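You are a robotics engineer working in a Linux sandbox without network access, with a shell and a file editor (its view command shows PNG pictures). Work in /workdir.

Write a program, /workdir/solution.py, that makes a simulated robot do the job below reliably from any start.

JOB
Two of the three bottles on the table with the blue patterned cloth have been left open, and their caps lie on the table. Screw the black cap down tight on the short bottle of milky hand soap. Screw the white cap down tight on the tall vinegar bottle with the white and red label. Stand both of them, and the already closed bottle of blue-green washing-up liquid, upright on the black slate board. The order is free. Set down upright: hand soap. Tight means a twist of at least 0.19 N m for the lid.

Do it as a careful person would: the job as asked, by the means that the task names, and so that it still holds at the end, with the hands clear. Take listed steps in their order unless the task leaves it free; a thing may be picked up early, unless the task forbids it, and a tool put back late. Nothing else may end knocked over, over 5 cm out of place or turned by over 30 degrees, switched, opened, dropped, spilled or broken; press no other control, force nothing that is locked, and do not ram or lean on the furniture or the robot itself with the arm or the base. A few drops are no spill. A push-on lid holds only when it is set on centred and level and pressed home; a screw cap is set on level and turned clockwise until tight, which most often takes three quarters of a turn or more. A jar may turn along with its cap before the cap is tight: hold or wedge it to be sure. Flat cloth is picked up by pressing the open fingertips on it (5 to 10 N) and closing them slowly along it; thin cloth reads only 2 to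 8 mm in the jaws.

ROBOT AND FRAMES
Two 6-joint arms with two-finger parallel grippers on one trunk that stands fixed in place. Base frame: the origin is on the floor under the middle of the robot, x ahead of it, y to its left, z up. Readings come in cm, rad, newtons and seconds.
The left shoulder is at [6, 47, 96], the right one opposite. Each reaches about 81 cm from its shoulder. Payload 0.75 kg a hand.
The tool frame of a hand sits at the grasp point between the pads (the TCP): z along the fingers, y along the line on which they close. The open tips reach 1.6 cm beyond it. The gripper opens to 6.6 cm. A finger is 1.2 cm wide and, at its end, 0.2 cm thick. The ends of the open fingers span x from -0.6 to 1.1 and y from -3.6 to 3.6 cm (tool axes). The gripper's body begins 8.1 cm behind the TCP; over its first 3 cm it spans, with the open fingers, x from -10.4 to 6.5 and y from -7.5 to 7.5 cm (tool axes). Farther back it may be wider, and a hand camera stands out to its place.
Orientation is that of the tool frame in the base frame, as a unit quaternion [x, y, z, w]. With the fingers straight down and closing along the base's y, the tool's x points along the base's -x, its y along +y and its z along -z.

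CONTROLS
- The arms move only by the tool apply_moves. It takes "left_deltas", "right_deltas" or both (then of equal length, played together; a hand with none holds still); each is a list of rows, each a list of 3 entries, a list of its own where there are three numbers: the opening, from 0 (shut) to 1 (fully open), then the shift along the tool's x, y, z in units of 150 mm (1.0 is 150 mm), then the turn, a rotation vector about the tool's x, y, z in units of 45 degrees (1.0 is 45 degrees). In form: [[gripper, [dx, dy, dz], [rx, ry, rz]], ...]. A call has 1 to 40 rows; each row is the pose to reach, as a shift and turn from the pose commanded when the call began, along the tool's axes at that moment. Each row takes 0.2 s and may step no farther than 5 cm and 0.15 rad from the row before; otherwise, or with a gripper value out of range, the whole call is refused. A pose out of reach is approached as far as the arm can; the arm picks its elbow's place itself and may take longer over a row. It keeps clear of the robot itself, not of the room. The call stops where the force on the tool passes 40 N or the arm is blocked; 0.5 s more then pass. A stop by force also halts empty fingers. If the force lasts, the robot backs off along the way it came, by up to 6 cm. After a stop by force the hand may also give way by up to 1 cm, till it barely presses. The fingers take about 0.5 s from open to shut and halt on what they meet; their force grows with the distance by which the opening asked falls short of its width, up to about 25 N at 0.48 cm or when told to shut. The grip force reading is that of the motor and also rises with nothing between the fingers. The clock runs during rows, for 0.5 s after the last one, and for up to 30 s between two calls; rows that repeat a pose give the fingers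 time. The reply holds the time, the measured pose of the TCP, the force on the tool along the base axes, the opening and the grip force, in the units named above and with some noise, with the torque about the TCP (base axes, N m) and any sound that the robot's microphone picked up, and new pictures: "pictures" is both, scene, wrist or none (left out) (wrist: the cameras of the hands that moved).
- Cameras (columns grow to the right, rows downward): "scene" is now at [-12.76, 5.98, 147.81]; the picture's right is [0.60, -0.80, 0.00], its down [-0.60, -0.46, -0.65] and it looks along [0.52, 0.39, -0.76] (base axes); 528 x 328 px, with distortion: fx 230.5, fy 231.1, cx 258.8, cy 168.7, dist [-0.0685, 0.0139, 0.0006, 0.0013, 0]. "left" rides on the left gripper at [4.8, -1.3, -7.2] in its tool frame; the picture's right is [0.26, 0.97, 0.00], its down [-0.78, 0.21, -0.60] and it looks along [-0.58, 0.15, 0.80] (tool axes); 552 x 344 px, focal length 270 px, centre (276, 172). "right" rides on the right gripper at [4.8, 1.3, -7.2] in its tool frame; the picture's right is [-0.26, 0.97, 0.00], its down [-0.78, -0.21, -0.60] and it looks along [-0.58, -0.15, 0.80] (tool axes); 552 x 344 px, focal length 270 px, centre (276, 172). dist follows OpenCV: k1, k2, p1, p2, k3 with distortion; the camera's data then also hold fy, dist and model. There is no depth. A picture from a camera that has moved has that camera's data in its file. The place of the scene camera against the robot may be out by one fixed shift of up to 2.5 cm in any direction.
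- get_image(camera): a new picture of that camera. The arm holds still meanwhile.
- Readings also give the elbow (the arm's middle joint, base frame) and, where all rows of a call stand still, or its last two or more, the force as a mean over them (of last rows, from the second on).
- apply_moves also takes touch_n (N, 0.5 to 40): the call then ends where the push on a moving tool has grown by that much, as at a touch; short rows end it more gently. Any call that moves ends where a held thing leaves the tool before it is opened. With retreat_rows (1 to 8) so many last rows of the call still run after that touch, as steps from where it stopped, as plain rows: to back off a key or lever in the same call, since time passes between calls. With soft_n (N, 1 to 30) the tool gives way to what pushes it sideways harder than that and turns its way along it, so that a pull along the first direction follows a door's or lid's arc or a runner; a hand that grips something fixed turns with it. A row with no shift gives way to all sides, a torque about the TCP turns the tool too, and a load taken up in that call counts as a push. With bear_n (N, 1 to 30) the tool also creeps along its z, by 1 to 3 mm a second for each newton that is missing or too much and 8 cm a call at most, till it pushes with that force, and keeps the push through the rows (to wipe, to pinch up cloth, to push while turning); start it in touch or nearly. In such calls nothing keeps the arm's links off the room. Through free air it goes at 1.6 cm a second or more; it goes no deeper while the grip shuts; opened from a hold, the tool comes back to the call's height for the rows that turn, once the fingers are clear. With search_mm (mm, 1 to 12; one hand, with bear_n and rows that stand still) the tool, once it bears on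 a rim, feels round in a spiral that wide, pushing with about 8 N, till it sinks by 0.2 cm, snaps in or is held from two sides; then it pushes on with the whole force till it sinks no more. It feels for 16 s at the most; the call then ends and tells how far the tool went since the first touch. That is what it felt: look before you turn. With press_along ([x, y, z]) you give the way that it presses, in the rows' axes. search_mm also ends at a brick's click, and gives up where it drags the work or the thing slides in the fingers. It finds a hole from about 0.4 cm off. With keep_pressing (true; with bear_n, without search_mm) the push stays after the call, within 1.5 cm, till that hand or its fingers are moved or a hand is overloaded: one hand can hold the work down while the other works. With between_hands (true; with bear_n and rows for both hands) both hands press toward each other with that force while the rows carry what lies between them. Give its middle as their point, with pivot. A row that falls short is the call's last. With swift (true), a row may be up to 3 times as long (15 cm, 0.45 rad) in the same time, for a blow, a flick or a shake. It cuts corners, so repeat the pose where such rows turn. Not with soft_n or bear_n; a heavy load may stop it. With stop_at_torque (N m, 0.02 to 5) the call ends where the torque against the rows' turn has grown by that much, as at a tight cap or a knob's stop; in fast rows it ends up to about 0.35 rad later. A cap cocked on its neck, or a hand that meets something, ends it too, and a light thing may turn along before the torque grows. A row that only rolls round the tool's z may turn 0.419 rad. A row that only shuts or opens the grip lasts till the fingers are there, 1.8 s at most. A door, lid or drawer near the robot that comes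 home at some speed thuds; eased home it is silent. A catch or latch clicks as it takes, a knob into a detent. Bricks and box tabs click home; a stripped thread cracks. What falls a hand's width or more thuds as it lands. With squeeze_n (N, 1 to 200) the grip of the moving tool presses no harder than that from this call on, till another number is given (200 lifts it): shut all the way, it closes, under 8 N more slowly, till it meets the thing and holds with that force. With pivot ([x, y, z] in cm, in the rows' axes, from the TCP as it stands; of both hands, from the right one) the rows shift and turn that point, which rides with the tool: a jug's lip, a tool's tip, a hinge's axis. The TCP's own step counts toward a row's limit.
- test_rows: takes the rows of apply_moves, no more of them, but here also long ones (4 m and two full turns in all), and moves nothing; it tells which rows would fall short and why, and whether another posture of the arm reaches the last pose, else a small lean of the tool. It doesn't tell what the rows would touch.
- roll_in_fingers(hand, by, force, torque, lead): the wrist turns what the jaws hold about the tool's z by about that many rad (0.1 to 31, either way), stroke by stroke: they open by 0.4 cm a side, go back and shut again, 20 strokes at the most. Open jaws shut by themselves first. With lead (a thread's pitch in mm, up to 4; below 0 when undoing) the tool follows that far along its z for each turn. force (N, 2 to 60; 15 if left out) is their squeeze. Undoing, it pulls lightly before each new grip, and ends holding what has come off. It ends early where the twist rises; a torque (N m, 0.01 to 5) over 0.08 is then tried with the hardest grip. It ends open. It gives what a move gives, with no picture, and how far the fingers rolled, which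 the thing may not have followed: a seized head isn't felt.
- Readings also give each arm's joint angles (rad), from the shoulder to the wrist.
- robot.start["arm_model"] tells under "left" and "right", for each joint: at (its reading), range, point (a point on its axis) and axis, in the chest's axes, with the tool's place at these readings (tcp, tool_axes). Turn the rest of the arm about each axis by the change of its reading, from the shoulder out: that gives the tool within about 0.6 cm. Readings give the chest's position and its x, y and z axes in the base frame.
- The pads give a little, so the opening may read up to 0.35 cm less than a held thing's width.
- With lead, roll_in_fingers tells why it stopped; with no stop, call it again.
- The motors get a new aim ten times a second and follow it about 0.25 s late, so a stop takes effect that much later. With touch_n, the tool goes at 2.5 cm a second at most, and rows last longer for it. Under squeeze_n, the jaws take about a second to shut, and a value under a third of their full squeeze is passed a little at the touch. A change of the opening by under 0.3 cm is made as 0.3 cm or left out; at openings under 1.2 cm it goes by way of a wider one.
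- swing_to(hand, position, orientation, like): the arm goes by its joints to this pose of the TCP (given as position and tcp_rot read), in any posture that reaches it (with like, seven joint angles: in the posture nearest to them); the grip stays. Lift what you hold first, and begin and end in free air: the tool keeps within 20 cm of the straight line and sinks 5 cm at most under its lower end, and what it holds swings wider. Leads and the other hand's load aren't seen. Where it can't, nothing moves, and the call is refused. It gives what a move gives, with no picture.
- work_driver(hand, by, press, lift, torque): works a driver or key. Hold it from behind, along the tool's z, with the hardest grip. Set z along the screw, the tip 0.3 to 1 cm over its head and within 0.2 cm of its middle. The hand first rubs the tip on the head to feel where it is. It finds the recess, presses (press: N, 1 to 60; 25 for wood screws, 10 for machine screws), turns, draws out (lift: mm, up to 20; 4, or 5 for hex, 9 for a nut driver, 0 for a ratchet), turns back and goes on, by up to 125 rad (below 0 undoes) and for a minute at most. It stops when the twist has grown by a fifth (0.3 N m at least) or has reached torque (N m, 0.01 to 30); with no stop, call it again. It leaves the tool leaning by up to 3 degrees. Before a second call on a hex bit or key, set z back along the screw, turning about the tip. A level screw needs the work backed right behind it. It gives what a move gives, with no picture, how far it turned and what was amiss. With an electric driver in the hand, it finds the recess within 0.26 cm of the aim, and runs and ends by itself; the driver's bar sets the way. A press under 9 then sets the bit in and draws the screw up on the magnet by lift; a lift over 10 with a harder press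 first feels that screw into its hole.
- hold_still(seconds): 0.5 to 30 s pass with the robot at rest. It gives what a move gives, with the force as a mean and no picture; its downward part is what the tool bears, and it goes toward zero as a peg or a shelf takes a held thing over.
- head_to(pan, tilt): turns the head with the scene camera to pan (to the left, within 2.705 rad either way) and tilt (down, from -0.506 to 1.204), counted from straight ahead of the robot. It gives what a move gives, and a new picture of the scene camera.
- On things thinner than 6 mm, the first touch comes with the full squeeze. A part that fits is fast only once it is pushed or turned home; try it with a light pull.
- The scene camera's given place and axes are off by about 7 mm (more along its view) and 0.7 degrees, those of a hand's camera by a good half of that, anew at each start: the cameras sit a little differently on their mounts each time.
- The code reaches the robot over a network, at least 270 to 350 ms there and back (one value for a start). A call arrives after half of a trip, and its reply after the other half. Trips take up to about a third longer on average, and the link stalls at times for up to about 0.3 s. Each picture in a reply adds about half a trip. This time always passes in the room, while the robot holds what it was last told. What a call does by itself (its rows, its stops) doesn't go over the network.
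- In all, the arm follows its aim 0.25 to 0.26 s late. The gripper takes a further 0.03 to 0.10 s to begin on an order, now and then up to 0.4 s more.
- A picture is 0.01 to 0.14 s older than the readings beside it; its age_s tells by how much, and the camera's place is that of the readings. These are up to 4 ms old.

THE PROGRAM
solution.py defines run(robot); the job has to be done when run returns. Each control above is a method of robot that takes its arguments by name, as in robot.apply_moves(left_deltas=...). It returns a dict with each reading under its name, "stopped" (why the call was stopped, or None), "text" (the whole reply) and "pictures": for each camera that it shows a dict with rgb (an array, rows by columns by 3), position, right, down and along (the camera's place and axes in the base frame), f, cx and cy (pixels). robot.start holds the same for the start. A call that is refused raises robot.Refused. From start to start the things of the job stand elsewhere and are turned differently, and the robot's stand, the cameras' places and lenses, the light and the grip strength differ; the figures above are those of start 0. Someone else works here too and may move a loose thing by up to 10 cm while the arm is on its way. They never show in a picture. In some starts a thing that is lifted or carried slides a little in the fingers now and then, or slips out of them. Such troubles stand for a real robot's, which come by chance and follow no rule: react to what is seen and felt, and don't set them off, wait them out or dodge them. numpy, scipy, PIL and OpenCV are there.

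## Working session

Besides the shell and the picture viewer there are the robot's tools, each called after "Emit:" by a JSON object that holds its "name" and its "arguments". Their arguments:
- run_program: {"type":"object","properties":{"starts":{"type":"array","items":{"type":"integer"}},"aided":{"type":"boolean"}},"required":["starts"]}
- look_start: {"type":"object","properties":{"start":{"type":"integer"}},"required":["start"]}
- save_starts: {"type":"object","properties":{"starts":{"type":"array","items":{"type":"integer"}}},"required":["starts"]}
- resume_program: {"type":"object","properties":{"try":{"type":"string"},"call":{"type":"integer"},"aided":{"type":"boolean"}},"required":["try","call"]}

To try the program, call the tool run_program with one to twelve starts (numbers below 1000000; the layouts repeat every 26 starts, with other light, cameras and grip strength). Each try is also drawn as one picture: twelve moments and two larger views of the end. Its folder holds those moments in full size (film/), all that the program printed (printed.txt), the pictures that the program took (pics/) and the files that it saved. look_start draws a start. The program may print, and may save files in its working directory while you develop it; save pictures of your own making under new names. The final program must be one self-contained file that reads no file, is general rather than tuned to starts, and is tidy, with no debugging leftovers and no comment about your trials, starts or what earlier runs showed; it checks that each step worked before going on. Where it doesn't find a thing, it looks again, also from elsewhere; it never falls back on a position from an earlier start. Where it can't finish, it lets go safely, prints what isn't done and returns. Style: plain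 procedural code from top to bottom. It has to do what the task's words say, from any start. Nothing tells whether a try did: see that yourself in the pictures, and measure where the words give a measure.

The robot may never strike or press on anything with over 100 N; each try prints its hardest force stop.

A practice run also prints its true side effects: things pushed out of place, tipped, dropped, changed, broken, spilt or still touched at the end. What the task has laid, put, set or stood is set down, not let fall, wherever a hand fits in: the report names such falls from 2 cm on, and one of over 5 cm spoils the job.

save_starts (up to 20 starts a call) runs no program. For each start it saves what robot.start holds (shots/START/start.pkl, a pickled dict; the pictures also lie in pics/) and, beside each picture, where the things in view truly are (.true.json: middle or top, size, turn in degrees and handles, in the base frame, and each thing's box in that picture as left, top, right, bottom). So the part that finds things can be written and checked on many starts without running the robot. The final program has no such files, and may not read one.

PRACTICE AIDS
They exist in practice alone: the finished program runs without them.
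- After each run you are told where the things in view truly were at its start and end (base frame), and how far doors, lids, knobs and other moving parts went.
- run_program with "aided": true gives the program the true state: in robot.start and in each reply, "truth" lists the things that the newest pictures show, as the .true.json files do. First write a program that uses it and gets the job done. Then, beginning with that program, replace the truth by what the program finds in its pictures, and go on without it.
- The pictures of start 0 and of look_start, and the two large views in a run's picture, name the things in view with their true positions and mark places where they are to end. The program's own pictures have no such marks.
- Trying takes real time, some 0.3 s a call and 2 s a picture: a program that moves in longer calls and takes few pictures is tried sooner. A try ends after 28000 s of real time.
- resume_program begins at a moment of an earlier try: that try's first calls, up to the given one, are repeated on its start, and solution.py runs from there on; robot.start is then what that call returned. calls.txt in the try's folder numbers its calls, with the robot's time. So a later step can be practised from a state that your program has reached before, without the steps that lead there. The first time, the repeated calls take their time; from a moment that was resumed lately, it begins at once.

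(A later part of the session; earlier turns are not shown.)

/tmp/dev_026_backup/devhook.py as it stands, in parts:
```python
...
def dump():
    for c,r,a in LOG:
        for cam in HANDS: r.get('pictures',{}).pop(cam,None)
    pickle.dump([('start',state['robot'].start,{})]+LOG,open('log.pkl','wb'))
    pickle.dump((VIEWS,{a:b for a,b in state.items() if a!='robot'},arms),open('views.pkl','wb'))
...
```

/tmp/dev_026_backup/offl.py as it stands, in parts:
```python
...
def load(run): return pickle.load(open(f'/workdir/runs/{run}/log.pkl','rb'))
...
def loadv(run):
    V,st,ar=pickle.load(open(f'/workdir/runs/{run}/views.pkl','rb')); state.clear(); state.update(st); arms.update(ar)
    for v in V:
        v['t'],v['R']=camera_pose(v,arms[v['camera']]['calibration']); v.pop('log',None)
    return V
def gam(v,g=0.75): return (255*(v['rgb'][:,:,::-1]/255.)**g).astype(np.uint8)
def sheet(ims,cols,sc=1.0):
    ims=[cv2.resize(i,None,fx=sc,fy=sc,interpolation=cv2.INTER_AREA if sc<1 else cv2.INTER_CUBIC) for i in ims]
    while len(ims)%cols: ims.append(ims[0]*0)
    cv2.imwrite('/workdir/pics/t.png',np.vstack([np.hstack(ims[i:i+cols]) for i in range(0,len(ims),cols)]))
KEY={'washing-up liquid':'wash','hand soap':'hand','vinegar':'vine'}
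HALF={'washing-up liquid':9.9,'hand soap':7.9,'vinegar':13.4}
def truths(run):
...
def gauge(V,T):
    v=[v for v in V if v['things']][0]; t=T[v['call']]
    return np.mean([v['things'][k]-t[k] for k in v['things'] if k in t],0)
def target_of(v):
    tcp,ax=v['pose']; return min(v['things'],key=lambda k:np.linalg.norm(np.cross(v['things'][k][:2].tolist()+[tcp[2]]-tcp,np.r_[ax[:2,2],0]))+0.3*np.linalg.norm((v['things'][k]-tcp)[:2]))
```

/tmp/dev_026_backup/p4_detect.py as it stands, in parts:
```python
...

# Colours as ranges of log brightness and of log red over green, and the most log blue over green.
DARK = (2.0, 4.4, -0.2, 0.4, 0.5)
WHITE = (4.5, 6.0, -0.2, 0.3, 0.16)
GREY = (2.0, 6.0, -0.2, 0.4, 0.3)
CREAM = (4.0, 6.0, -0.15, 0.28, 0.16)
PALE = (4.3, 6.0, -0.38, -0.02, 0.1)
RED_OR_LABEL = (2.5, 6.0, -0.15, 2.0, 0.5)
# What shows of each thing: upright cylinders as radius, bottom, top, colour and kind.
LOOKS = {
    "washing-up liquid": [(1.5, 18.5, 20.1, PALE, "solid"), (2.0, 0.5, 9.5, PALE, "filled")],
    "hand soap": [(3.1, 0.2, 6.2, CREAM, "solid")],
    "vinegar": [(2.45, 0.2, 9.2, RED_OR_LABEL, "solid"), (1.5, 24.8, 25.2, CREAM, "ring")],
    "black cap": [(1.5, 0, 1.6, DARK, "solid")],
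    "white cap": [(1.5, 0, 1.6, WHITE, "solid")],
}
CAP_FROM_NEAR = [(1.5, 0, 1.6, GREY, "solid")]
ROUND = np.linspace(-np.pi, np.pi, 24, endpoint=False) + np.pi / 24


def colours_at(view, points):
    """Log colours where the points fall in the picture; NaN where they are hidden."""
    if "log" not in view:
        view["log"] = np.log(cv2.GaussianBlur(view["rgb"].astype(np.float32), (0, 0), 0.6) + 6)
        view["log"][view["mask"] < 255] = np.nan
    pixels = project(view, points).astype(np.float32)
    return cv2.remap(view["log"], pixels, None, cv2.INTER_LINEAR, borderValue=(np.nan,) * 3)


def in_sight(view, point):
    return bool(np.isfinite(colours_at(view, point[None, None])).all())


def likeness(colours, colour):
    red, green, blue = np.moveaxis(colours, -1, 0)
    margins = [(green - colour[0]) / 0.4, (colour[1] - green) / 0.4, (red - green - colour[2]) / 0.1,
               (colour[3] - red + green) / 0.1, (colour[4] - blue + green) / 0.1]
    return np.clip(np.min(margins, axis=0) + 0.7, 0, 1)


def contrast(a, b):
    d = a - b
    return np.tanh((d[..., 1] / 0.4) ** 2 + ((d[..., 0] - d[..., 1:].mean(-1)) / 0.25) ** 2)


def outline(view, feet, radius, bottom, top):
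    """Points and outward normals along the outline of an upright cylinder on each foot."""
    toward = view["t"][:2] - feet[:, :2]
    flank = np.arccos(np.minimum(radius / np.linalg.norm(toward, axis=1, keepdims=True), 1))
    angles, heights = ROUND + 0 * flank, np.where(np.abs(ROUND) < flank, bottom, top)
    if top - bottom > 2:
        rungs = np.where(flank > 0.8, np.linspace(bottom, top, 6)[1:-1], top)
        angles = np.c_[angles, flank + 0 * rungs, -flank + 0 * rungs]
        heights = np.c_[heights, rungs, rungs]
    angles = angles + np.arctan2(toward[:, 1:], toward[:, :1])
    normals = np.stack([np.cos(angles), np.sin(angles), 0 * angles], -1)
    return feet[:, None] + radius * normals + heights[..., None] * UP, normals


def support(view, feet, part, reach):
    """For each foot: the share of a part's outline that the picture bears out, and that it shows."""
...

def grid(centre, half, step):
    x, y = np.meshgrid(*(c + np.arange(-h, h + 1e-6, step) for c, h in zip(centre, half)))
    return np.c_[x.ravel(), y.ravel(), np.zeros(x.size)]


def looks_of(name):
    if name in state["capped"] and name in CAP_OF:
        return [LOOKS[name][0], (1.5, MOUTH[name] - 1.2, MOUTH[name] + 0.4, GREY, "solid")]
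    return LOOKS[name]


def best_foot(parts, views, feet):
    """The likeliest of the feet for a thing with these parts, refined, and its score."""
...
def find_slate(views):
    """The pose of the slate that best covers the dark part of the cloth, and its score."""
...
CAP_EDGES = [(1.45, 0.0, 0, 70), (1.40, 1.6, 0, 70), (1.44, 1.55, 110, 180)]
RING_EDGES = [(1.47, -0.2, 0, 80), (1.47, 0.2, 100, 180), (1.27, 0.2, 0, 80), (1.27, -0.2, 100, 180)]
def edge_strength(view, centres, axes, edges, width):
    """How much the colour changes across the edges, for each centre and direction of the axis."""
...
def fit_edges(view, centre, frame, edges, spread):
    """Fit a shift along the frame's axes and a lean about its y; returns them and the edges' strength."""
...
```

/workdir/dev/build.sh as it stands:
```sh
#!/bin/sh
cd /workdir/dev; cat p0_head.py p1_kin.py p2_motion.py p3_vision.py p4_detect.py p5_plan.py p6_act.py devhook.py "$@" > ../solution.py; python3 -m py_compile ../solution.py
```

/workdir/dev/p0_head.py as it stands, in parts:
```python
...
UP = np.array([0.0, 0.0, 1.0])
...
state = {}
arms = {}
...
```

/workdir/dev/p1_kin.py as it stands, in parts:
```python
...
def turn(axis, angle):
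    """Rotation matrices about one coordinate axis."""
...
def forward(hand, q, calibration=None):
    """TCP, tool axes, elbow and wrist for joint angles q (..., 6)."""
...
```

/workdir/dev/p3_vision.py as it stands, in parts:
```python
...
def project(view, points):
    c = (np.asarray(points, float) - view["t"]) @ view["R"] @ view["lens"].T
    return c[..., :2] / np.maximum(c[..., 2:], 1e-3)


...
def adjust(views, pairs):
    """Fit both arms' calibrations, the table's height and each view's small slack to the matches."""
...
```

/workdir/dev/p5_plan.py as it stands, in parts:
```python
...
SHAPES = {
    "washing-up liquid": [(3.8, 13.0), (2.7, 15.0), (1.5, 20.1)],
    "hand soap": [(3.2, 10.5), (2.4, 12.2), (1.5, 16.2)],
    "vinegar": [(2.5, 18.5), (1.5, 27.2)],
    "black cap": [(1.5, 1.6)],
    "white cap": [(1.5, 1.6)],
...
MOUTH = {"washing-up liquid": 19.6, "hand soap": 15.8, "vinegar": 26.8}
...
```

```bash
cd /workdir/dev
python3 - <<'E'
s=open('offl.py').read()
s=s.replace('''arms.update(ar)
    for v in V:
''','''arms.update(ar)
    if len(arms['left']['calibration'])==16:
        p=f'/workdir/pics/cal_{run}.pkl'
        if not os.path.exists(p):
            W,pairs,_,_=pickle.load(open(f'/workdir/pics/pairs_{run}.pkl','rb')); S=[k for k,v in enumerate(W) if v['first']]
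            adjust([W[k] for k in S],{k:p for k,p in pairs.items() if k[0] in S}); pickle.dump((arms,state['table']),open(p,'wb'))
        a,state['table']=pickle.load(open(p,'rb')); arms.update(a)
        for v in V: v['pose']=forward(v['camera'],v['q']+arms[v['camera']]['calibration'][:6])[:2]
    for v in V:
''')
s=s.replace('''    v=[v for v in V if v['things']][0]; t=T[v['call']]
    return np.mean([v['things'][k]-t[k] for k in v['things'] if k in t],0)''','''    v=[v for v in V if v['things']][0]; t=T[v['call']]; G=[w for w in V if not w['things']][-14:]
    state['slate']=v['slate']; state['capped']={'washing-up liquid'}
    return np.mean([best_foot(LOOKS[k],G,grid(v['things'][k],(1.2,1.2),0.3))[0]-t[k] for k in ('black cap','white cap','hand soap') if k in t],0)''')
open('offl.py','w').write(s)
E
cat > t_acc.py <<'E'
from offl import *
def note(*a): pass
for run in sys.argv[1:]:
    V=loadv(run); T=truths(run); g=gauge(V,T); G=[w for w in V if not w['things']][-14:]; t=T[G[-1]['call']]
    print(run,'gauge',g,'survey',*['%s %s'%(k[:5],(best_foot(LOOKS[k],G,grid(t[k]+g,(1.2,1.2),0.3))[0]-t[k]-g)[:2]) for k in SHAPES if k in t], 'slate',find_slate(G)[0][0]-t['slate'][:2]-g[:2])
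    for i,v in enumerate(V):
        if v['by'] in('move_bottle/reach_in','reach_in/confirm','move_bottle/confirm','cap_bottle/reach_in') and v['things']:
            name=target_of(v)
            if name not in MOUTH: continue
            state['capped']=v['capped']; state['slate']=v['slate']; p=T[v['call']][name]+g
            tcp,ax=v['pose']; d=np.r_[ax[:2,2],0]; d/=np.linalg.norm(d); F=np.c_[d,np.cross(UP,d),UP]
            if np.linalg.norm((p-tcp)[:2])>12: continue
            top=in_sight(v,p+MOUTH[name]*UP); out=''
            for parts in ([looks_of(name)[:1],looks_of(name)[1:],looks_of(name)] if len(looks_of(name))>1 and top else [looks_of(name)[:1]]):
                f,s=best_foot(parts,[v],grid(p,(4.5,4.5),0.3)); out+=' | %s %.2f'%(((f-p)@F)[:2],s)
            if top:
                below,edges=(1.1,CAP_EDGES) if name in state['capped'] else (1.95,RING_EDGES)
                fit,s=fit_edges(v,p+(MOUTH[name]-below)*UP,np.eye(3),edges,[1.2,1.2,0.35,0.001]); out+=' | EDGE %s %.2f'%(fit[:3]@F,s)
                fit,s=fit_edges(v,p+(MOUTH[name]-below)*UP,np.eye(3),edges,[1.2,1.2,0.03,0.001]); out+=' %s %.2f'%(fit[:2]@F[:2,:2],s)
            print('  ',name[:5],int(name in v['capped']),'c%d'%v['call'],'d%.0f'%((p-tcp)@d),out)
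E
(timeout 570 python3 t_acc.py 026_start3 026_start5 026_start6 026_start7 025_start0 > /tmp/a.txt &  timeout 570 python3 t_acc.py 026_start8 026_start9 026_start10 026_start11 025_start1 025_start2 > /tmp/b.txt; wait); cat /tmp/a.txt /tmp/b.txt > /tmp/acc.txt; grep gauge /tmp/acc.txt; grep -v gauge /tmp/acc.txt | sort -s -k1,2 | grep 'washi\|vineg'
```

```text
026_start3 gauge [0.22 0.29 0.11] survey washi [-0.02  0.05] hand  [-0.05  0.14] vineg [0.08 0.13] black [-0.11 -0.16] white [0.18 0.01] slate [-0.92  0.51]
026_start5 gauge [-0.43  0.15  0.15] survey washi [0.12 0.15] hand  [0.01 0.15] vineg [0.08 0.15] black [-0.1  -0.16] white [0.08 0.01] slate [-0.87  0.55]
026_start6 gauge [-0.19  0.57  0.11] survey washi [0.16 0.01] hand  [-0.03  0.06] vineg [0.18 0.05] black [-0.13 -0.08] white [0.17 0.02] slate [-0.71  0.33]
026_start7 gauge [-0.08  0.21  0.16] survey washi [ 0.09 -0.08] hand  [-0.   0.1] vineg [ 0.17 -0.08] black [-0.19 -0.1 ] white [0.19 0.02] slate [-1.12  0.69]
025_start0 gauge [-0.19  0.03  0.13] survey washi [ 0.1  -0.16] hand  [-0.02  0.05] vineg [0.08 0.04] black [-0.13 -0.01] white [ 0.16 -0.07] slate [-0.71  0.27]
026_start8 gauge [-0.12  0.13  0.1 ] survey washi [ 0.06 -0.11] hand  [ 0.   -0.02] vineg [ 0.03 -0.02] black [-0.07  0.01] white [0.07 0.02] slate [-0.68  0.27]
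026_start9 gauge [-0.4   0.17  0.14] survey washi [-0.05  0.07] hand  [-0.06  0.09] vineg [0.02 0.05] black [-0.04 -0.14] white [0.09 0.04] slate [-0.6   0.33]
026_start10 gauge [ 0.38 -0.26  0.14] survey washi [ 0.04 -0.  ] hand  [ 0.12 -0.  ] vineg [-0.01  0.08] black [-0.12 -0.02] white [-0.    0.02] slate [-1.08  0.06]
026_start11 gauge [-0.43  0.3   0.05] survey washi [0.07 0.03] hand  [-0.1   0.11] vineg [ 0.22 -0.08] black [-0.14 -0.07] white [ 0.23 -0.03] slate [-0.57  0.7 ]
025_start1 gauge [-0.08 -0.49  0.09] survey washi [ 0.13 -0.08] hand  [ 0.19 -0.02] vineg [-0.11  0.06] black [ 0.02 -0.06] white [-0.22  0.07] slate [-0.42 -0.01]
025_start2 gauge [ 0.15 -0.19  0.21] survey washi [-0.04 -0.04] hand  [ 0.06 -0.03] vineg [-0.04 -0.18] black [0.03 0.01] white [-0.11  0.04] slate [-0.65 -0.31]
   vineg 0 c54 d8  | [0.11 0.22] 0.85 | [-0.07  0.14] 0.70 | [-0.    0.11] 0.73 | EDGE [ 0.58  0.07 -0.11] 0.61 [0.36 0.08] 0.58
   vineg 0 c56 d4  | [-0.02  0.23] 0.80 | [-0.09  0.13] 0.57 | [-0.05  0.21] 0.56 | EDGE [ 0.47  0.09 -0.11] 0.61 [0.3  0.08] 0.57
   vineg 0 c69 d7  | [0.02 0.18] 0.68 | [-0.16  0.23] 0.85 | [-0.08  0.2 ] 0.60 | EDGE [ 0.37  0.17 -0.06] 0.55 [0.26 0.18] 0.54
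   vineg 0 c164 d7  | [ 1.28 -0.1 ] 0.50
   vineg 0 c166 d4  | [0.5  0.37] 0.55
   vineg 0 c119 d8  | [-0.27 -0.1 ] 0.61
   vineg 0 c121 d4  | [-0.28 -0.06] 0.75 | [-0.39  0.11] 0.83 | [-0.3   0.03] 0.74 | EDGE [ 0.18 -0.   -0.15] 0.67 [-0.01  0.02] 0.62
   vineg 0 c134 d8  | [-0.17 -0.02] 0.77 | [-0.3 -0. ] 0.77 | [-0.28 -0.02] 0.76 | EDGE [ 0.27 -0.02 -0.13] 0.56 [0.05 0.02] 0.54
   vineg 0 c148 d7  | [ 0.06 -0.09] 0.96
   vineg 0 c150 d4  | [-0.06 -0.12] 0.93
   vineg 0 c140 d7  | [ 1.41 -0.16] 0.70 | [-0.01  0.1 ] 0.88 | [0.04 0.06] 0.73 | EDGE [ 0.61  0.14 -0.19] 0.55 [0.34 0.12] 0.50
   vineg 0 c142 d4  | [ 1.18 -0.27] 0.61 | [-0.    0.07] 0.99 | [0.06 0.05] 0.66 | EDGE [ 0.53  0.11 -0.18] 0.57 [0.36 0.12] 0.52
   vineg 0 c154 d7  | [ 0.14 -0.18] 0.71 | [-0.11 -0.11] 0.68 | [-0.04 -0.1 ] 0.58 | EDGE [ 0.51  0.   -0.21] 0.50 [ 0.2  -0.01] 0.43
   vineg 0 c167 d7  | [0.37 0.1 ] 0.93
   vineg 0 c169 d4  | [0.28 0.15] 0.77
   vineg 0 c150 d8  | [0.09 0.14] 0.83 | [-0.29  0.05] 0.74 | [-0.21  0.06] 0.67 | EDGE [ 0.35 -0.02 -0.13] 0.53 [0.14 0.01] 0.50
   vineg 0 c152 d4  | [-0.1   0.07] 0.81 | [-0.26  0.11] 0.70 | [-0.22  0.06] 0.69 | EDGE [ 0.32 -0.02 -0.17] 0.57 [0.07 0.01] 0.51
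   vineg 0 c164 d8  | [0.06 0.09] 0.84 | [-0.19  0.07] 0.93 | [-0.13  0.11] 0.77 | EDGE [ 0.4  -0.01 -0.12] 0.66 [0.24 0.01] 0.63
   vineg 0 c178 d7  | [0.04 0.07] 0.76
   vineg 0 c180 d4  | [0.18 0.12] 0.78
   vineg 0 c132 d8  | [ 0.15 -0.  ] 0.81 | [-0.21  0.12] 0.99 | [-0.11  0.06] 0.76 | EDGE [ 0.62  0.02 -0.21] 0.74 [0.3  0.04] 0.65
   vineg 0 c134 d4  | [0.13 0.02] 0.98 | [-0.14  0.12] 1.00 | [-0.03  0.07] 0.81 | EDGE [ 0.51  0.02 -0.2 ] 0.70 [0.24 0.05] 0.61
   vineg 0 c146 d7  | [0.23 0.08] 0.90 | [-0.12  0.18] 0.97 | [0.04 0.14] 0.66 | EDGE [ 0.67  0.09 -0.22] 0.76 [0.33 0.13] 0.67
   vineg 0 c159 d8  | [ 0.08 -0.07] 0.84
   vineg 0 c161 d4  | [0.08 0.  ] 0.88
   vineg 0 c71 d8  | [0.02 0.1 ] 0.63 | [-0.24  0.08] 0.81 | [-0.16  0.1 ] 0.60 | EDGE [ 0.43  0.17 -0.19] 0.54 [0.14 0.12] 0.50
   vineg 0 c73 d4  | [0.12 0.21] 0.70 | [-0.22  0.11] 0.86 | [-0.14  0.14] 0.67 | EDGE [ 0.37  0.17 -0.22] 0.62 [0.09 0.15] 0.54
   vineg 0 c176 d8  | [ 0.02 -0.02] 0.59
   vineg 0 c178 d4  | [ 0.32 -0.17] 0.56
   vineg 0 c157 d8  | [0.73 0.02] 0.40
   vineg 0 c215 d8  | [ 1.68 -0.44] 0.41
   vineg 0 c273 d7  | [ 0.5 -0. ] 0.43
   vineg 0 c333 d8  | [0.13 0.07] 0.40
   vineg 0 c142 d7  | [ 0.22 -0.15] 0.76
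   vineg 0 c145 d5  | [ 0.27 -0.23] 0.70 | [-0.62 -0.06] 0.74 | [-0.28 -0.06] 0.52 | EDGE [-0.04  0.01  0.07] 0.52 [0.06 0.01] 0.52
   vineg 0 c173 d8  | [-0.   -0.36] 0.69
   vineg 0 c272 d8  | [-0.06 -0.34] 0.69
   vineg 1 c195 d7  | [0.07 0.18] 0.61 | [-3.39  2.94] 0.65 | [-0.72  0.43] 0.28 | EDGE [-0.23  0.2  -0.18] 0.54 [-0.68  0.38] 0.52
   vineg 1 c197 d4  | [0.66 0.32] 0.68 | [-0.37  0.3 ] 1.00 | [-0.26  0.22] 0.62 | EDGE [-0.55  0.32 -0.01] 0.63 [-0.58  0.33] 0.63
   vineg 1 c211 d9  | [-0.02  0.33] 0.85 | [-0.59  0.19] 1.00 | [-0.08  0.3 ] 0.76 | EDGE [-0.57  0.07 -0.07] 0.59 [-0.73  0.06] 0.57
   vineg 1 c182 d8  | [0.   0.13] 0.70 | [ 0.31 -0.05] 0.74 | [ 0.26 -0.05] 0.63 | EDGE [-0.78  0.04  0.03] 0.30 [-0.73  0.04] 0.30
   vineg 1 c184 d4  | [0.01 0.15] 0.73 | [-3.27  0.34] 0.85 | [ 0.19 -0.02] 0.56 | EDGE [-0.3   0.04 -0.13] 0.37 [-0.55 -0.01] 0.35
   vineg 1 c199 d8  | [-1.51  0.09] 0.42 | [-1.83 -4.77] 0.72 | [-1.49  0.08] 0.36 | EDGE [-0.66  0.13 -0.01] 0.33 [-0.68  0.13] 0.33
   vineg 1 c198 d7  | [ 0.12 -0.04] 0.80 | [-0.34 -0.02] 1.00 | [ 0.22 -0.02] 0.82 | EDGE [-0.02  0.03 -0.18] 0.63 [-0.39 -0.06] 0.56
   vineg 1 c200 d5  | [-0.07  0.01] 0.75 | [-0.49 -0.04] 0.83 | [-0.13  0.06] 0.72 | EDGE [-0.02  0.02 -0.2 ] 0.64 [-0.38 -0.15] 0.53
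   vineg 1 c213 d8  | [0.15 0.14] 0.92 | [-4.92  1.22] 0.70 | [0.19 0.07] 0.53 | EDGE [-0.57  0.1   0.04] 0.46 [-0.51  0.11] 0.46
   vineg 1 c211 d7  | [0.21 0.15] 0.75 | [-0.54  0.02] 0.96 | [-0.03  0.23] 0.69 | EDGE [-0.61  0.01 -0.04] 0.54 [-0.68  0.02] 0.53
   vineg 1 c213 d5  | [0.12 0.1 ] 0.60 | [-0.5  0.1] 1.00 | [-0.37  0.05] 0.72 | EDGE [-0.42  0.07 -0.04] 0.57 [-0.49  0.07] 0.57
   vineg 1 c226 d8  | [0.13 0.29] 0.84 | [ 4.32 -1.5 ] 1.00 | [0.18 0.26] 0.60 | EDGE [-0.56  0.38 -0.06] 0.39 [-0.65  0.39] 0.38
   vineg 1 c192 d8  | [0.25 0.11] 0.71 | [-0.47  0.2 ] 0.83 | [0.57 0.33] 0.64 | EDGE [-0.47  0.2  -0.02] 0.71 [-0.51  0.21] 0.71
   vineg 1 c194 d4  | [0.23 0.12] 0.77 | [1.08 0.08] 0.87 | [0.33 0.11] 0.76 | EDGE [-0.02  0.08 -0.22] 0.67 [-0.46  0.23] 0.64
   vineg 1 c206 d8  | [0.08 0.15] 0.86 | [-0.47  0.24] 0.91 | [0.07 0.03] 0.78 | EDGE [-0.54  0.26  0.01] 0.74 [-0.54  0.26] 0.74
   vineg 1 c207 d8  | [0.32 0.1 ] 0.89 | [-2.74  1.45] 0.83 | [0.05 0.05] 0.41 | EDGE [-0.43 -0.03 -0.02] 0.34 [-0.46 -0.04] 0.34
   vineg 1 c209 d4  | [0.13 0.15] 0.90 | [-4.64  1.28] 0.77 | [0.05 0.15] 0.63 | EDGE [-0.83 -0.11  0.21] 0.43 [-0.35 -0.  ] 0.40
   vineg 1 c221 d9  | [0.17 0.25] 0.78 | [4.19 3.15] 0.86 | [0.81 0.93] 0.40 | EDGE [-0.67  0.15  0.07] 0.39 [-0.46  0.18] 0.37
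   washi 1 c34 d8  | [-1.71  0.29] 0.29 | [3.64 2.08] 0.87 | [-1.56  0.3 ] 0.31 | EDGE [-0.16  0.15  0.05] 0.54 [-0.08  0.13] 0.54
   washi 1 c36 d4  | [-1.78 -0.03] 0.33 | [5.51 1.95] 0.82 | [-1.57  0.38] 0.30 | EDGE [-0.16  0.14  0.06] 0.51 [-0.09  0.12] 0.50
   washi 1 c51 d9  | [0.07 0.55] 0.50 | [-0.72  1.6 ] 0.97 | [0.08 0.6 ] 0.66 | EDGE [-0.52  0.43  0.18] 0.66 [-0.13  0.39] 0.55
   washi 1 c37 d8  | [-0.04 -0.1 ] 0.60 | [2.   0.52] 0.94 | [-0.03 -0.09] 0.70 | EDGE [ 0.01 -0.04  0.04] 0.36 [ 0.08 -0.03] 0.36
   washi 1 c39 d4  | [-0.02 -0.03] 0.68 | [2.11 0.63] 0.99 | [-0.02 -0.03] 0.79 | EDGE [-0.04 -0.04  0.06] 0.41 [ 0.06 -0.03] 0.39
   washi 1 c56 d8  | [-0.01  0.09] 0.45 | [1.17 0.12] 1.00 | [0.01 0.05] 0.65 | EDGE [0.03 0.1  0.03] 0.34 [0.08 0.11] 0.34
   washi 1 c38 d8  | [-0.2 -0.2] 0.70 | [1.29 0.37] 0.74 | [-0.18 -0.2 ] 0.56 | EDGE [-0.08 -0.15  0.02] 0.49 [-0.05 -0.16] 0.49
   washi 1 c40 d5  | [-0.17 -0.21] 0.76 | [1.58 0.68] 0.75 | [-0.19 -0.22] 0.59 | EDGE [-0.08 -0.13  0.01] 0.51 [-0.08 -0.13] 0.51
   washi 1 c57 d7  | [0.08 0.06] 0.59 | [ 0.89 -0.11] 0.60 | [0.06 0.05] 0.46 | EDGE [0.15 0.04 0.05] 0.52 [0.2  0.04] 0.52
   washi 1 c36 d8  | [-1.72  0.26] 0.38 | [ 1.63 -1.18] 0.87 | [-1.56  0.29] 0.34 | EDGE [-0.13  0.1  -0.03] 0.44 [-0.15  0.1 ] 0.44
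   washi 1 c38 d5  | [-2.68  0.16] 0.31 | [ 0.92 -1.1 ] 0.80 | [-1.93  0.16] 0.31 | EDGE [-0.17  0.1  -0.  ] 0.47 [-0.17  0.09] 0.47
   washi 1 c53 d8  | [-2.03  0.53] 0.39 | [ 4.77 -0.46] 0.88 | [-1.62  0.46] 0.30 | EDGE [-0.31  0.17  0.01] 0.56 [-0.29  0.16] 0.56
   washi 1 c35 d8  | [-0.25  0.11] 0.80 | [-1.18 -0.64] 0.44 | [-0.26  0.15] 0.49 | EDGE [-0.14  0.07 -0.01] 0.67 [-0.16  0.07] 0.67
   washi 1 c37 d5  | [-0.25  0.1 ] 0.73 | [ 4.71 -1.49] 0.42 | [-0.25  0.17] 0.45 | EDGE [-0.39  0.13  0.1 ] 0.70 [-0.18  0.03] 0.67
   washi 1 c35 d8  | [-0.06  0.03] 0.76 | [ 0.81 -0.91] 0.85 | [-0.06  0.01] 0.62 | EDGE [-0.05  0.02  0.03] 0.61 [-0.01  0.02] 0.60
   washi 1 c37 d4  | [-0.14  0.  ] 0.74 | [ 0.87 -1.07] 0.79 | [-0.13  0.02] 0.69 | EDGE [-0.06  0.07  0.02] 0.60 [-0.04  0.07] 0.60
   washi 1 c51 d8  | [-0.02 -0.03] 0.29 | [ 1.1 -0.9] 0.76 | [ 0.31 -0.16] 0.43 | EDGE [ 0.14  0.11 -0.07] 0.49 [0.04 0.11] 0.48
   washi 1 c52 d8  | [-0.34  0.06] 0.52 | [1.79 0.17] 0.97 | [-0.31  0.14] 0.65 | EDGE [-0.46  0.14  0.13] 0.61 [-0.22  0.14] 0.59
   washi 1 c54 d5  | [-6.49  1.53] 0.41 | [1.44 0.35] 1.00 | [-0.33  0.13] 0.56 | EDGE [-0.36  0.13  0.07] 0.61 [-0.27  0.11] 0.60
   washi 1 c68 d8  | [-0.75  0.37] 0.33 | [-0.22  0.06] 0.87 | [-0.73  0.36] 0.52 | EDGE [-0.21  0.34 -0.  ] 0.49 [-0.22  0.35] 0.49
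   washi 1 c34 d7  | [-2.26  2.91] 0.27 | [-1.1  -0.59] 0.79 | [ 5.49 -0.13] 0.22 | EDGE [-0.12  0.12 -0.01] 0.47 [-0.14  0.12] 0.47
   washi 1 c70 d8  | [-2.06  2.94] 0.25 | [-1.1  -0.46] 0.81 | [-0.84  2.26] 0.17 | EDGE [-0.21  0.13  0.04] 0.52 [-0.15  0.13] 0.51
   washi 1 c107 d8  | [-2.08  2.87] 0.23 | [-1.05 -0.59] 0.76 | [-1.97  0.48] 0.13 | EDGE [-0.31  0.15  0.12] 0.61 [-0.15  0.14] 0.58
   washi 1 c36 d7  | [0.21 1.3 ] 0.29 | [-0.59 -0.21] 0.79 | [-0.31 -0.15] 0.39 | EDGE [-0.44  0.13  0.07] 0.60 [-0.34  0.1 ] 0.59
   washi 1 c38 d5  | [-3.51 -1.92] 0.40 | [-1.09 -0.09] 0.67 | [-0.3   0.17] 0.36 | EDGE [-0.38  0.12  0.05] 0.62 [-0.3   0.13] 0.62
   washi 1 c52 d8  | [-0.16  0.63] 0.36 | [3.98 0.25] 0.31 | [-0.1   0.57] 0.25 | EDGE [-0.23  0.4  -0.05] 0.53 [-0.29  0.41] 0.53
   washi 1 c36 d8  | [-0.04  0.12] 0.71 | [-0.44  0.15] 0.97 | [-0.01  0.11] 0.82 | EDGE [-0.2   0.03  0.16] 0.59 [0.09 0.09] 0.54
   washi 1 c39 d4  | [0.01 0.04] 0.87 | [0.22 0.41] 0.84 | [0.03 0.05] 0.83 | EDGE [-0.15  0.01  0.16] 0.61 [0.08 0.06] 0.46
   washi 1 c34 d8  | [0.22 0.1 ] 0.68 | [0.25 1.26] 0.86 | [0.38 0.32] 0.69 | EDGE [-0.64 -0.09  0.09] 0.51 [-0.5 -0.1] 0.48
   washi 1 c37 d4  | [-0.53 -0.08] 0.81 | [0.07 1.26] 0.86 | [0.16 0.2 ] 0.61 | EDGE [-0.23 -0.05 -0.06] 0.53 [-0.4 -0.1] 0.51
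```

```bash
cd /workdir/dev; cat > t_maps.py <<'E'
from offl import *
def note(*a): pass
TINT=(3.0,6.0,-0.38,0.3,0.3)
out=[]
for run in sys.argv[2:]:
    V=loadv(run); T=truths(run); g=gauge(V,T)
    for i,v in enumerate(V):
        if v['by'] in('move_bottle/reach_in','reach_in/confirm','move_bottle/confirm','cap_bottle/reach_in') and v['things']:
            name=target_of(v)
            if name not in MOUTH: continue
            state['capped']=v['capped']; state['slate']=v['slate']; p=T[v['call']][name]+g
            tcp,ax=v['pose']; d=np.r_[ax[:2,2],0]; d/=np.linalg.norm(d); F=np.c_[d,np.cross(UP,d),UP]
            if np.linalg.norm((p-tcp)[:2])>12: continue
            feet=p+grid((0,0),(12,12),0.3)@F.T
            parts=dict(zip(('a','b'),looks_of(name)))
            if name[0]=='w': parts['c']=(1.5,18.5,20.1,TINT,'solid')
            M={k:np.array(support(v,feet,part,0.3)).reshape(2,81,81) for k,part in parts.items()}
            below,edges=(1.1,CAP_EDGES) if name in state['capped'] else (1.95,RING_EDGES)
            c=feet+(MOUTH[name]-below)*UP; c=np.vstack([p+(MOUTH[name]-below)*UP,c])
            e=edge_strength(v,c,np.tile(UP,(len(c),1)),edges,2.5)[1:].reshape(81,81); M['e']=np.array([e,e*0+1])
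            out.append(dict(run=run,call=v['call'],name=name,capped=name in v['capped'],d=(p-tcp)@d,top=in_sight(v,p+MOUTH[name]*UP),M=M,by=v['by']))
pickle.dump(out,open('/workdir/pics/maps_%s.pkl'%sys.argv[1],'wb'))
E
(timeout 570 python3 t_maps.py a 026_start3 026_start5 026_start6 026_start7 025_start0 025_start4 > /tmp/a.txt &  timeout 570 python3 t_maps.py b 026_start8 026_start9 026_start10 026_start11 025_start1 025_start2 > /tmp/b.txt; wait); cat /tmp/a.txt /tmp/b.txt
cat > t_rule.py <<'E'
from offl import *
D=[m for p in glob.glob('/workdir/pics/maps_*.pkl') for m in pickle.load(open(p,'rb'))]
x,y=np.meshgrid(np.arange(-40,41)*0.3,np.arange(-40,41)*0.3); r=np.hypot(x,y)
def smap(m,keys):
    return np.prod([m['M'][k][0]/np.maximum(m['M'][k][1],0.6) for k in keys],0)**(1/len(keys))
def ev(sel,keys,least,ratio=0.65):
    S=[]; miss=[]
    for m in D:
        if not sel(m): continue
        s=smap(m,keys); near=ndimage.maximum_filter(s,5); best=ndimage.maximum_filter(s,31)
        ok=(near>least)&(near>ratio*best); S.append((near[40,40],near[40,40]/best[40,40]))
        miss.append([ok[(r>a)&(r<=b)].mean() for a,b in((1.5,2.5),(2.5,4),(4,10))])
    S=np.array(S); print(keys.ljust(4),len(S),'true',np.sort(S[:,0])[:4],'ratio',np.sort(S[:,1])[:4],'miss',np.mean(miss,0),np.max(miss,0))
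if __name__=='__main__':
  for title,sel,ks in (('wash',lambda m:m['name'][0]=='w','a c ab cb e cbe be ce'),
    ('vin open top',lambda m:m['name'][0]=='v' and not m['capped'] and m['top'],'a ab ae abe'),('vin open body',lambda m:m['name'][0]=='v' and not m['top'],'a'),
    ('vin capped',lambda m:m['name'][0]=='v' and m['capped'],'a ab ae abe'),
    ('soap open',lambda m:m['name'][0]=='h' and not m['capped'] and m['top'],'a ae'),('soap body',lambda m:m['name'][0]=='h' and not m['top'],'a'),('soap capped',lambda m:m['name'][0]=='h' and m['capped'],'a ab ae')):
    print(title)
    for k in ks.split(): ev(sel,k,0.25)
E
python3 t_rule.py
```

```text
wash
a    32 true [0.   0.01 0.01 0.04] ratio [0.01 0.02 0.04 0.12] miss [0.03 0.02 0.02] [0.15 0.1  0.04]
c    32 true [0.25 0.33 0.35 0.38] ratio [0.43 0.53 0.56 0.57] miss [0.23 0.19 0.14] [0.49 0.4  0.25]
ab   32 true [0.02 0.05 0.06 0.13] ratio [0.16 0.27 0.44 0.44] miss [0.05 0.   0.  ] [0.2  0.08 0.01]
cb   32 true [0.28 0.35 0.4  0.43] ratio [0.63 0.73 0.84 0.85] miss [0.32 0.12 0.04] [0.71 0.27 0.12]
e    32 true [0.42 0.45 0.45 0.48] ratio [0.82 0.87 0.9  0.91] miss [0.2  0.21 0.34] [0.48 0.58 0.6 ]
cbe  32 true [0.34 0.36 0.37 0.42] ratio [0.72 0.81 0.93 0.97] miss [0.23 0.11 0.04] [0.79 0.34 0.14]
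be   32 true [0.33 0.44 0.44 0.45] ratio [0.99 1.   1.   1.  ] miss [0.26 0.09 0.06] [0.54 0.29 0.17]
ce   32 true [0.28 0.34 0.38 0.4 ] ratio [0.57 0.66 0.69 0.73] miss [0.23 0.19 0.18] [0.61 0.44 0.3 ]
vin open top
a    18 true [0.34 0.57 0.6  0.64] ratio [0.8  0.94 0.99 1.  ] miss [0.07 0.01 0.  ] [0.25 0.11 0.03]
ab   18 true [0.47 0.53 0.56 0.58] ratio [1. 1. 1. 1.] miss [0. 0. 0.] [0. 0. 0.]
ae   18 true [0.46 0.57 0.58 0.6 ] ratio [1. 1. 1. 1.] miss [0.07 0.01 0.  ] [0.17 0.06 0.02]
abe  18 true [0.49 0.53 0.54 0.55] ratio [1. 1. 1. 1.] miss [0. 0. 0.] [0. 0. 0.]
vin open body
a    22 true [0.33 0.37 0.37 0.4 ] ratio [0.8  0.86 0.93 0.94] miss [0.14 0.02 0.01] [0.3  0.11 0.03]
vin capped
a    18 true [0.37 0.59 0.61 0.67] ratio [0.91 1.   1.   1.  ] miss [0.09 0.02 0.02] [0.6  0.12 0.06]
ab   18 true [0.25 0.28 0.37 0.42] ratio [0.73 0.94 1.   1.  ] miss [0.17 0.05 0.01] [0.7  0.39 0.08]
ae   18 true [0.36 0.37 0.38 0.4 ] ratio [1. 1. 1. 1.] miss [0.18 0.03 0.02] [0.44 0.13 0.1 ]
abe  18 true [0.28 0.34 0.35 0.36] ratio [0.87 0.97 0.97 0.98] miss [0.23 0.09 0.02] [0.8  0.55 0.15]
soap open
a    23 true [0.44 0.46 0.53 0.54] ratio [1. 1. 1. 1.] miss [0.01 0.   0.  ] [0.14 0.   0.01]
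ae   23 true [0.51 0.53 0.53 0.56] ratio [1. 1. 1. 1.] miss [0.01 0.   0.  ] [0.14 0.   0.  ]
soap body
a    22 true [0.41 0.44 0.61 0.63] ratio [1. 1. 1. 1.] miss [0. 0. 0.] [0.   0.   0.01]
soap capped
a    29 true [0.31 0.4  0.42 0.42] ratio [0.96 1.   1.   1.  ] miss [0.01 0.   0.  ] [0.06 0.06 0.  ]
ab   29 true [0.29 0.31 0.35 0.36] ratio [1. 1. 1. 1.] miss [0. 0. 0.] [0.03 0.   0.01]
ae   29 true [0.43 0.43 0.45 0.45] ratio [1. 1. 1. 1.] miss [0. 0. 0.] [0.04 0.   0.01]
```

```bash
cd /workdir/dev; cat > /tmp/q.py <<'E'
import sys; sys.path.insert(0,'/workdir/dev')
from offl import *
def note(*a): pass
ims=[]
for run,calls in (('026_start10',(34,)),('026_start3',(34,51)),('026_start9',(52,68)),('026_start7',(36,53)),('026_start11',(36,52)),('026_start6',(38,)),('026_start5',(37,56))):
    V=loadv(run); T=truths(run); g=gauge(V,T)
    for v in V:
        if v['call'] in calls:
            im=gam(v).copy(); p=T[v['call']]['washing-up liquid']+g; yaw=np.radians([t['yaw'] for t in v['truth'] if t['name'].startswith('wash')][0])
            for z in (0.3,9.5):
                for a in np.linspace(0,6.28,30):
                    q=p+turn(2,yaw)@[3.7*np.cos(a),2.15*np.sin(a),z]
                    cv2.circle(im,tuple(np.clip(project(v,q),-999,999).astype(int).tolist()),1,(0,0,255),-1)
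            cv2.putText(im,run[4:]+' %d'%v['call'],(5,18),0,0.65,(0,255,255),2); ims.append(im)
sheet(ims[:12],3,0.9)
E
python3 /tmp/q.py
```

```text
(no output)
```

View /workdir/pics/t.png

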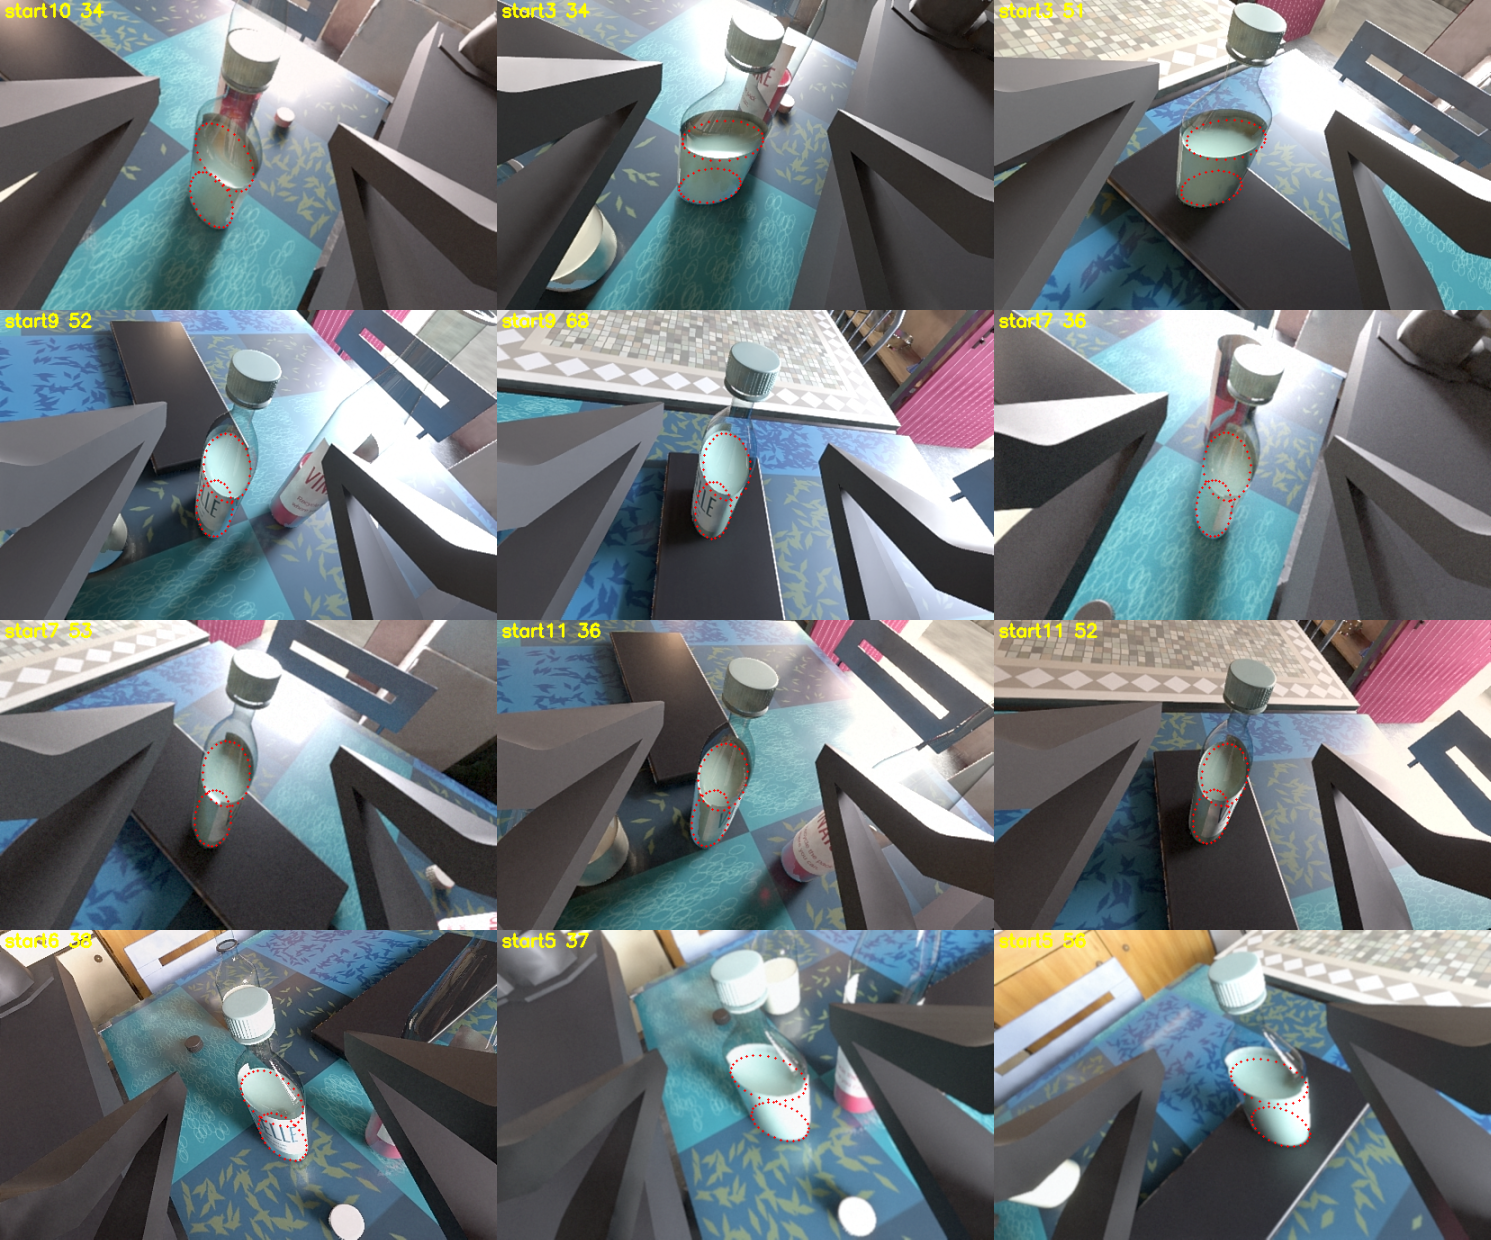

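```bash
cd /workdir/dev; python3 - <<'E'
s=open('p4_detect.py').read()
a=s.index('# Colours as ranges'); b=s.index('def colours_at')
s=s[:a]+'''# Colours as ranges of log brightness and of log red over green, and the most log blue over green.
DARK = (2.0, 4.4, -0.2, 0.4, 0.5)
WHITE = (4.5, 6.0, -0.2, 0.3, 0.16)
GREY = (2.0, 6.0, -0.2, 0.4, 0.3)
CREAM = (4.0, 6.0, -0.15, 0.28, 0.16)
PALE = (3.7, 6.0, -0.38, 0.2, 0.1)
RED_OR_LABEL = (2.5, 6.0, -0.15, 2.0, 0.5)
# What shows of each thing: upright cylinders as two half widths, bottom, top and colour.
LOOKS = {
    "washing-up liquid": [((3.7, 2.2), 0.3, 9.5, PALE), ((1.5, 1.5), 18.5, 20.1, PALE)],
    "hand soap": [((3.1, 3.1), 0.2, 6.2, CREAM)],
    "vinegar": [((2.45, 2.45), 0.2, 9.2, RED_OR_LABEL), ((1.5, 1.5), 24.8, 25.2, CREAM)],
    "black cap": [((1.5, 1.5), 0, 1.6, DARK)],
    "white cap": [((1.5, 1.5), 0, 1.6, WHITE)],
}
CAP_FROM_NEAR = [((1.5, 1.5), 0, 1.6, GREY)]
ROUND = np.linspace(-np.pi, np.pi, 24, endpoint=False) + np.pi / 24


'''+s[b:]
a=s.index('def outline'); b=s.index('def grid')
s=s[:a]+'''def outline(view, feet, shape, bottom, top):
    """The outline of an upright cylinder on each foot, as spokes from its axis and their heights.

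    shape is the matrix that takes a unit circle to the cylinder's section."""
    toward = (view["t"] - feet)[:, :2] @ np.linalg.inv(shape).T
    flank = np.arccos(np.minimum(1 / np.linalg.norm(toward, axis=1, keepdims=True), 1))
    angles, heights = ROUND + 0 * flank, np.where(np.abs(ROUND) < flank, bottom, top)
    if top - bottom > 2:
        rungs = np.where(flank > 0.8, np.linspace(bottom, top, 6)[1:-1], top)
        angles = np.c_[angles, flank + 0 * rungs, -flank + 0 * rungs]
        heights = np.c_[heights, rungs, rungs]
    angles = angles + np.arctan2(toward[:, 1:], toward[:, :1])
    return np.stack([np.cos(angles), np.sin(angles)], -1) @ np.r_[shape, [[0, 0]]].T, heights[..., None] * UP


def support(view, feet, shape, bottom, top, colour, reach):
    """For each foot: the share of a cylinder's outline that the picture bears out, and that it shows."""
    spokes, heights = outline(view, feet, shape, bottom, top)
    points = feet[:, None] + spokes + heights
    normals = spokes / np.linalg.norm(spokes, axis=-1, keepdims=True)
    pixel = np.linalg.norm(points - view["t"], axis=-1, keepdims=True) / view["lens"][0, 0]
    step = normals * np.maximum(reach, 1.3 * pixel)
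    outside = colours_at(view, points + step)
    if top - bottom < 2:
        points = feet[:, None] + spokes + top * UP
    core = colours_at(view, points - 0.7 * spokes)
    if top - bottom < 1:
        # So low a cylinder is the ring round an open neck, whose core is clear.
        inside = colours_at(view, points - 0.15 * normals)
        fit = likeness(inside, colour) * contrast(inside, core)
    else:
        inside = colours_at(view, points - step)
        fit = likeness(inside, colour) * likeness(core, colour)
    fit *= contrast(inside, outside)
    seen = np.isfinite(fit).mean(1)
    return np.nan_to_num(fit).mean(1) ** 2 / (seen + 1e-6), seen


def part_scores(views, feet, part, reach):
    """How well the pictures bear out a cylinder on each foot; an oval one is tried in all turns."""
    widths, best = part[0], 0.0
    for yaw in np.linspace(0, np.pi, 1 if widths[0] == widths[1] else 9, endpoint=False):
        shape = turn(2, yaw)[:2, :2] * widths
        shown, seen = np.sum([support(view, feet, shape, *part[1:], reach) for view in views], axis=0)
        best = np.maximum(best, shown / np.maximum(seen + 0.12 * (len(views) - 1), 0.6))
    return best


def scores(views, feet, parts, reach):
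    return np.prod([part_scores(views, feet, part, reach) for part in parts], axis=0) ** (1 / len(parts))


'''+s[b:]
s=s.replace('(1.5, MOUTH[name] - 1.2, MOUTH[name] + 0.4, GREY, "solid")','((1.5, 1.5), MOUTH[name] - 1.2, MOUTH[name] + 0.4, GREY)')
open('p4_detect.py','w').write(s)
s=open('t_maps.py').read()
s=s.replace("            if name[0]=='w': parts['c']=(1.5,18.5,20.1,TINT,'solid')\n","")
s=s.replace("np.array(support(v,feet,part,0.3)).reshape(2,81,81)","np.array([part_scores([v],feet,part,0.3),np.ones(len(feet))]).reshape(2,81,81)")
open('t_maps.py','w').write(s)
s=open('t_rule.py').read()
s=s.replace("'a c ab cb e cbe be ce'","'a b ab ae abe'").replace("ev(sel,k,0.25)","ev(sel,k,0.25,float(sys.argv[1]))")
open('t_rule.py','w').write(s)
E
(timeout 570 python3 t_maps.py a 026_start3 026_start5 026_start6 026_start7 025_start0 025_start4 > /tmp/a.txt &  timeout 570 python3 t_maps.py b 026_start8 026_start9 026_start10 026_start11 025_start1 025_start2 > /tmp/b.txt; wait); cat /tmp/a.txt /tmp/b.txt; python3 t_rule.py 0.75
```

```text
wash
a    32 true [0.19 0.25 0.26 0.27] ratio [0.7  0.8  0.81 0.86] miss [0.11 0.01 0.  ] [0.45 0.07 0.02]
b    32 true [0.25 0.33 0.35 0.38] ratio [0.45 0.55 0.56 0.62] miss [0.08 0.04 0.05] [0.3  0.14 0.12]
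ab   32 true [0.25 0.26 0.27 0.28] ratio [0.74 0.78 0.83 0.88] miss [0.08 0.02 0.  ] [0.28 0.14 0.05]
ae   32 true [0.21 0.26 0.29 0.31] ratio [0.88 0.89 0.93 1.  ] miss [0.04 0.01 0.01] [0.18 0.08 0.05]
abe  32 true [0.26 0.28 0.29 0.31] ratio [0.86 0.91 0.99 1.  ] miss [0.06 0.01 0.01] [0.32 0.08 0.06]
vin open top
a    18 true [0.34 0.57 0.6  0.64] ratio [0.8  0.94 0.99 1.  ] miss [0.04 0.01 0.  ] [0.16 0.08 0.03]
ab   18 true [0.47 0.53 0.56 0.58] ratio [1. 1. 1. 1.] miss [0. 0. 0.] [0. 0. 0.]
ae   18 true [0.46 0.57 0.58 0.6 ] ratio [1. 1. 1. 1.] miss [0.02 0.   0.  ] [0.09 0.05 0.02]
abe  18 true [0.49 0.53 0.54 0.55] ratio [1. 1. 1. 1.] miss [0. 0. 0.] [0. 0. 0.]
vin open body
a    22 true [0.33 0.37 0.37 0.4 ] ratio [0.8  0.86 0.93 0.94] miss [0.09 0.01 0.01] [0.25 0.08 0.03]
vin capped
a    18 true [0.37 0.59 0.61 0.67] ratio [0.91 1.   1.   1.  ] miss [0.05 0.01 0.01] [0.39 0.04 0.04]
ab   18 true [0.25 0.28 0.37 0.42] ratio [0.73 0.94 1.   1.  ] miss [0.1  0.03 0.01] [0.43 0.2  0.05]
ae   18 true [0.36 0.37 0.38 0.4 ] ratio [1. 1. 1. 1.] miss [0.08 0.   0.01] [0.29 0.04 0.05]
abe  18 true [0.28 0.34 0.35 0.36] ratio [0.87 0.97 0.97 0.98] miss [0.13 0.06 0.02] [0.69 0.47 0.14]
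soap open
a    23 true [0.44 0.46 0.53 0.54] ratio [1. 1. 1. 1.] miss [0. 0. 0.] [0.   0.   0.01]
ae   23 true [0.51 0.53 0.53 0.56] ratio [1. 1. 1. 1.] miss [0. 0. 0.] [0. 0. 0.]
soap body
a    22 true [0.41 0.44 0.61 0.63] ratio [1. 1. 1. 1.] miss [0. 0. 0.] [0.   0.   0.01]
soap capped
a    29 true [0.31 0.4  0.42 0.42] ratio [0.96 1.   1.   1.  ] miss [0. 0. 0.] [0.03 0.   0.  ]
ab   29 true [0.29 0.31 0.35 0.36] ratio [1. 1. 1. 1.] miss [0. 0. 0.] [0.03 0.   0.01]
ae   29 true [0.43 0.43 0.45 0.45] ratio [1. 1. 1. 1.] miss [0. 0. 0.] [0.03 0.   0.01]
```

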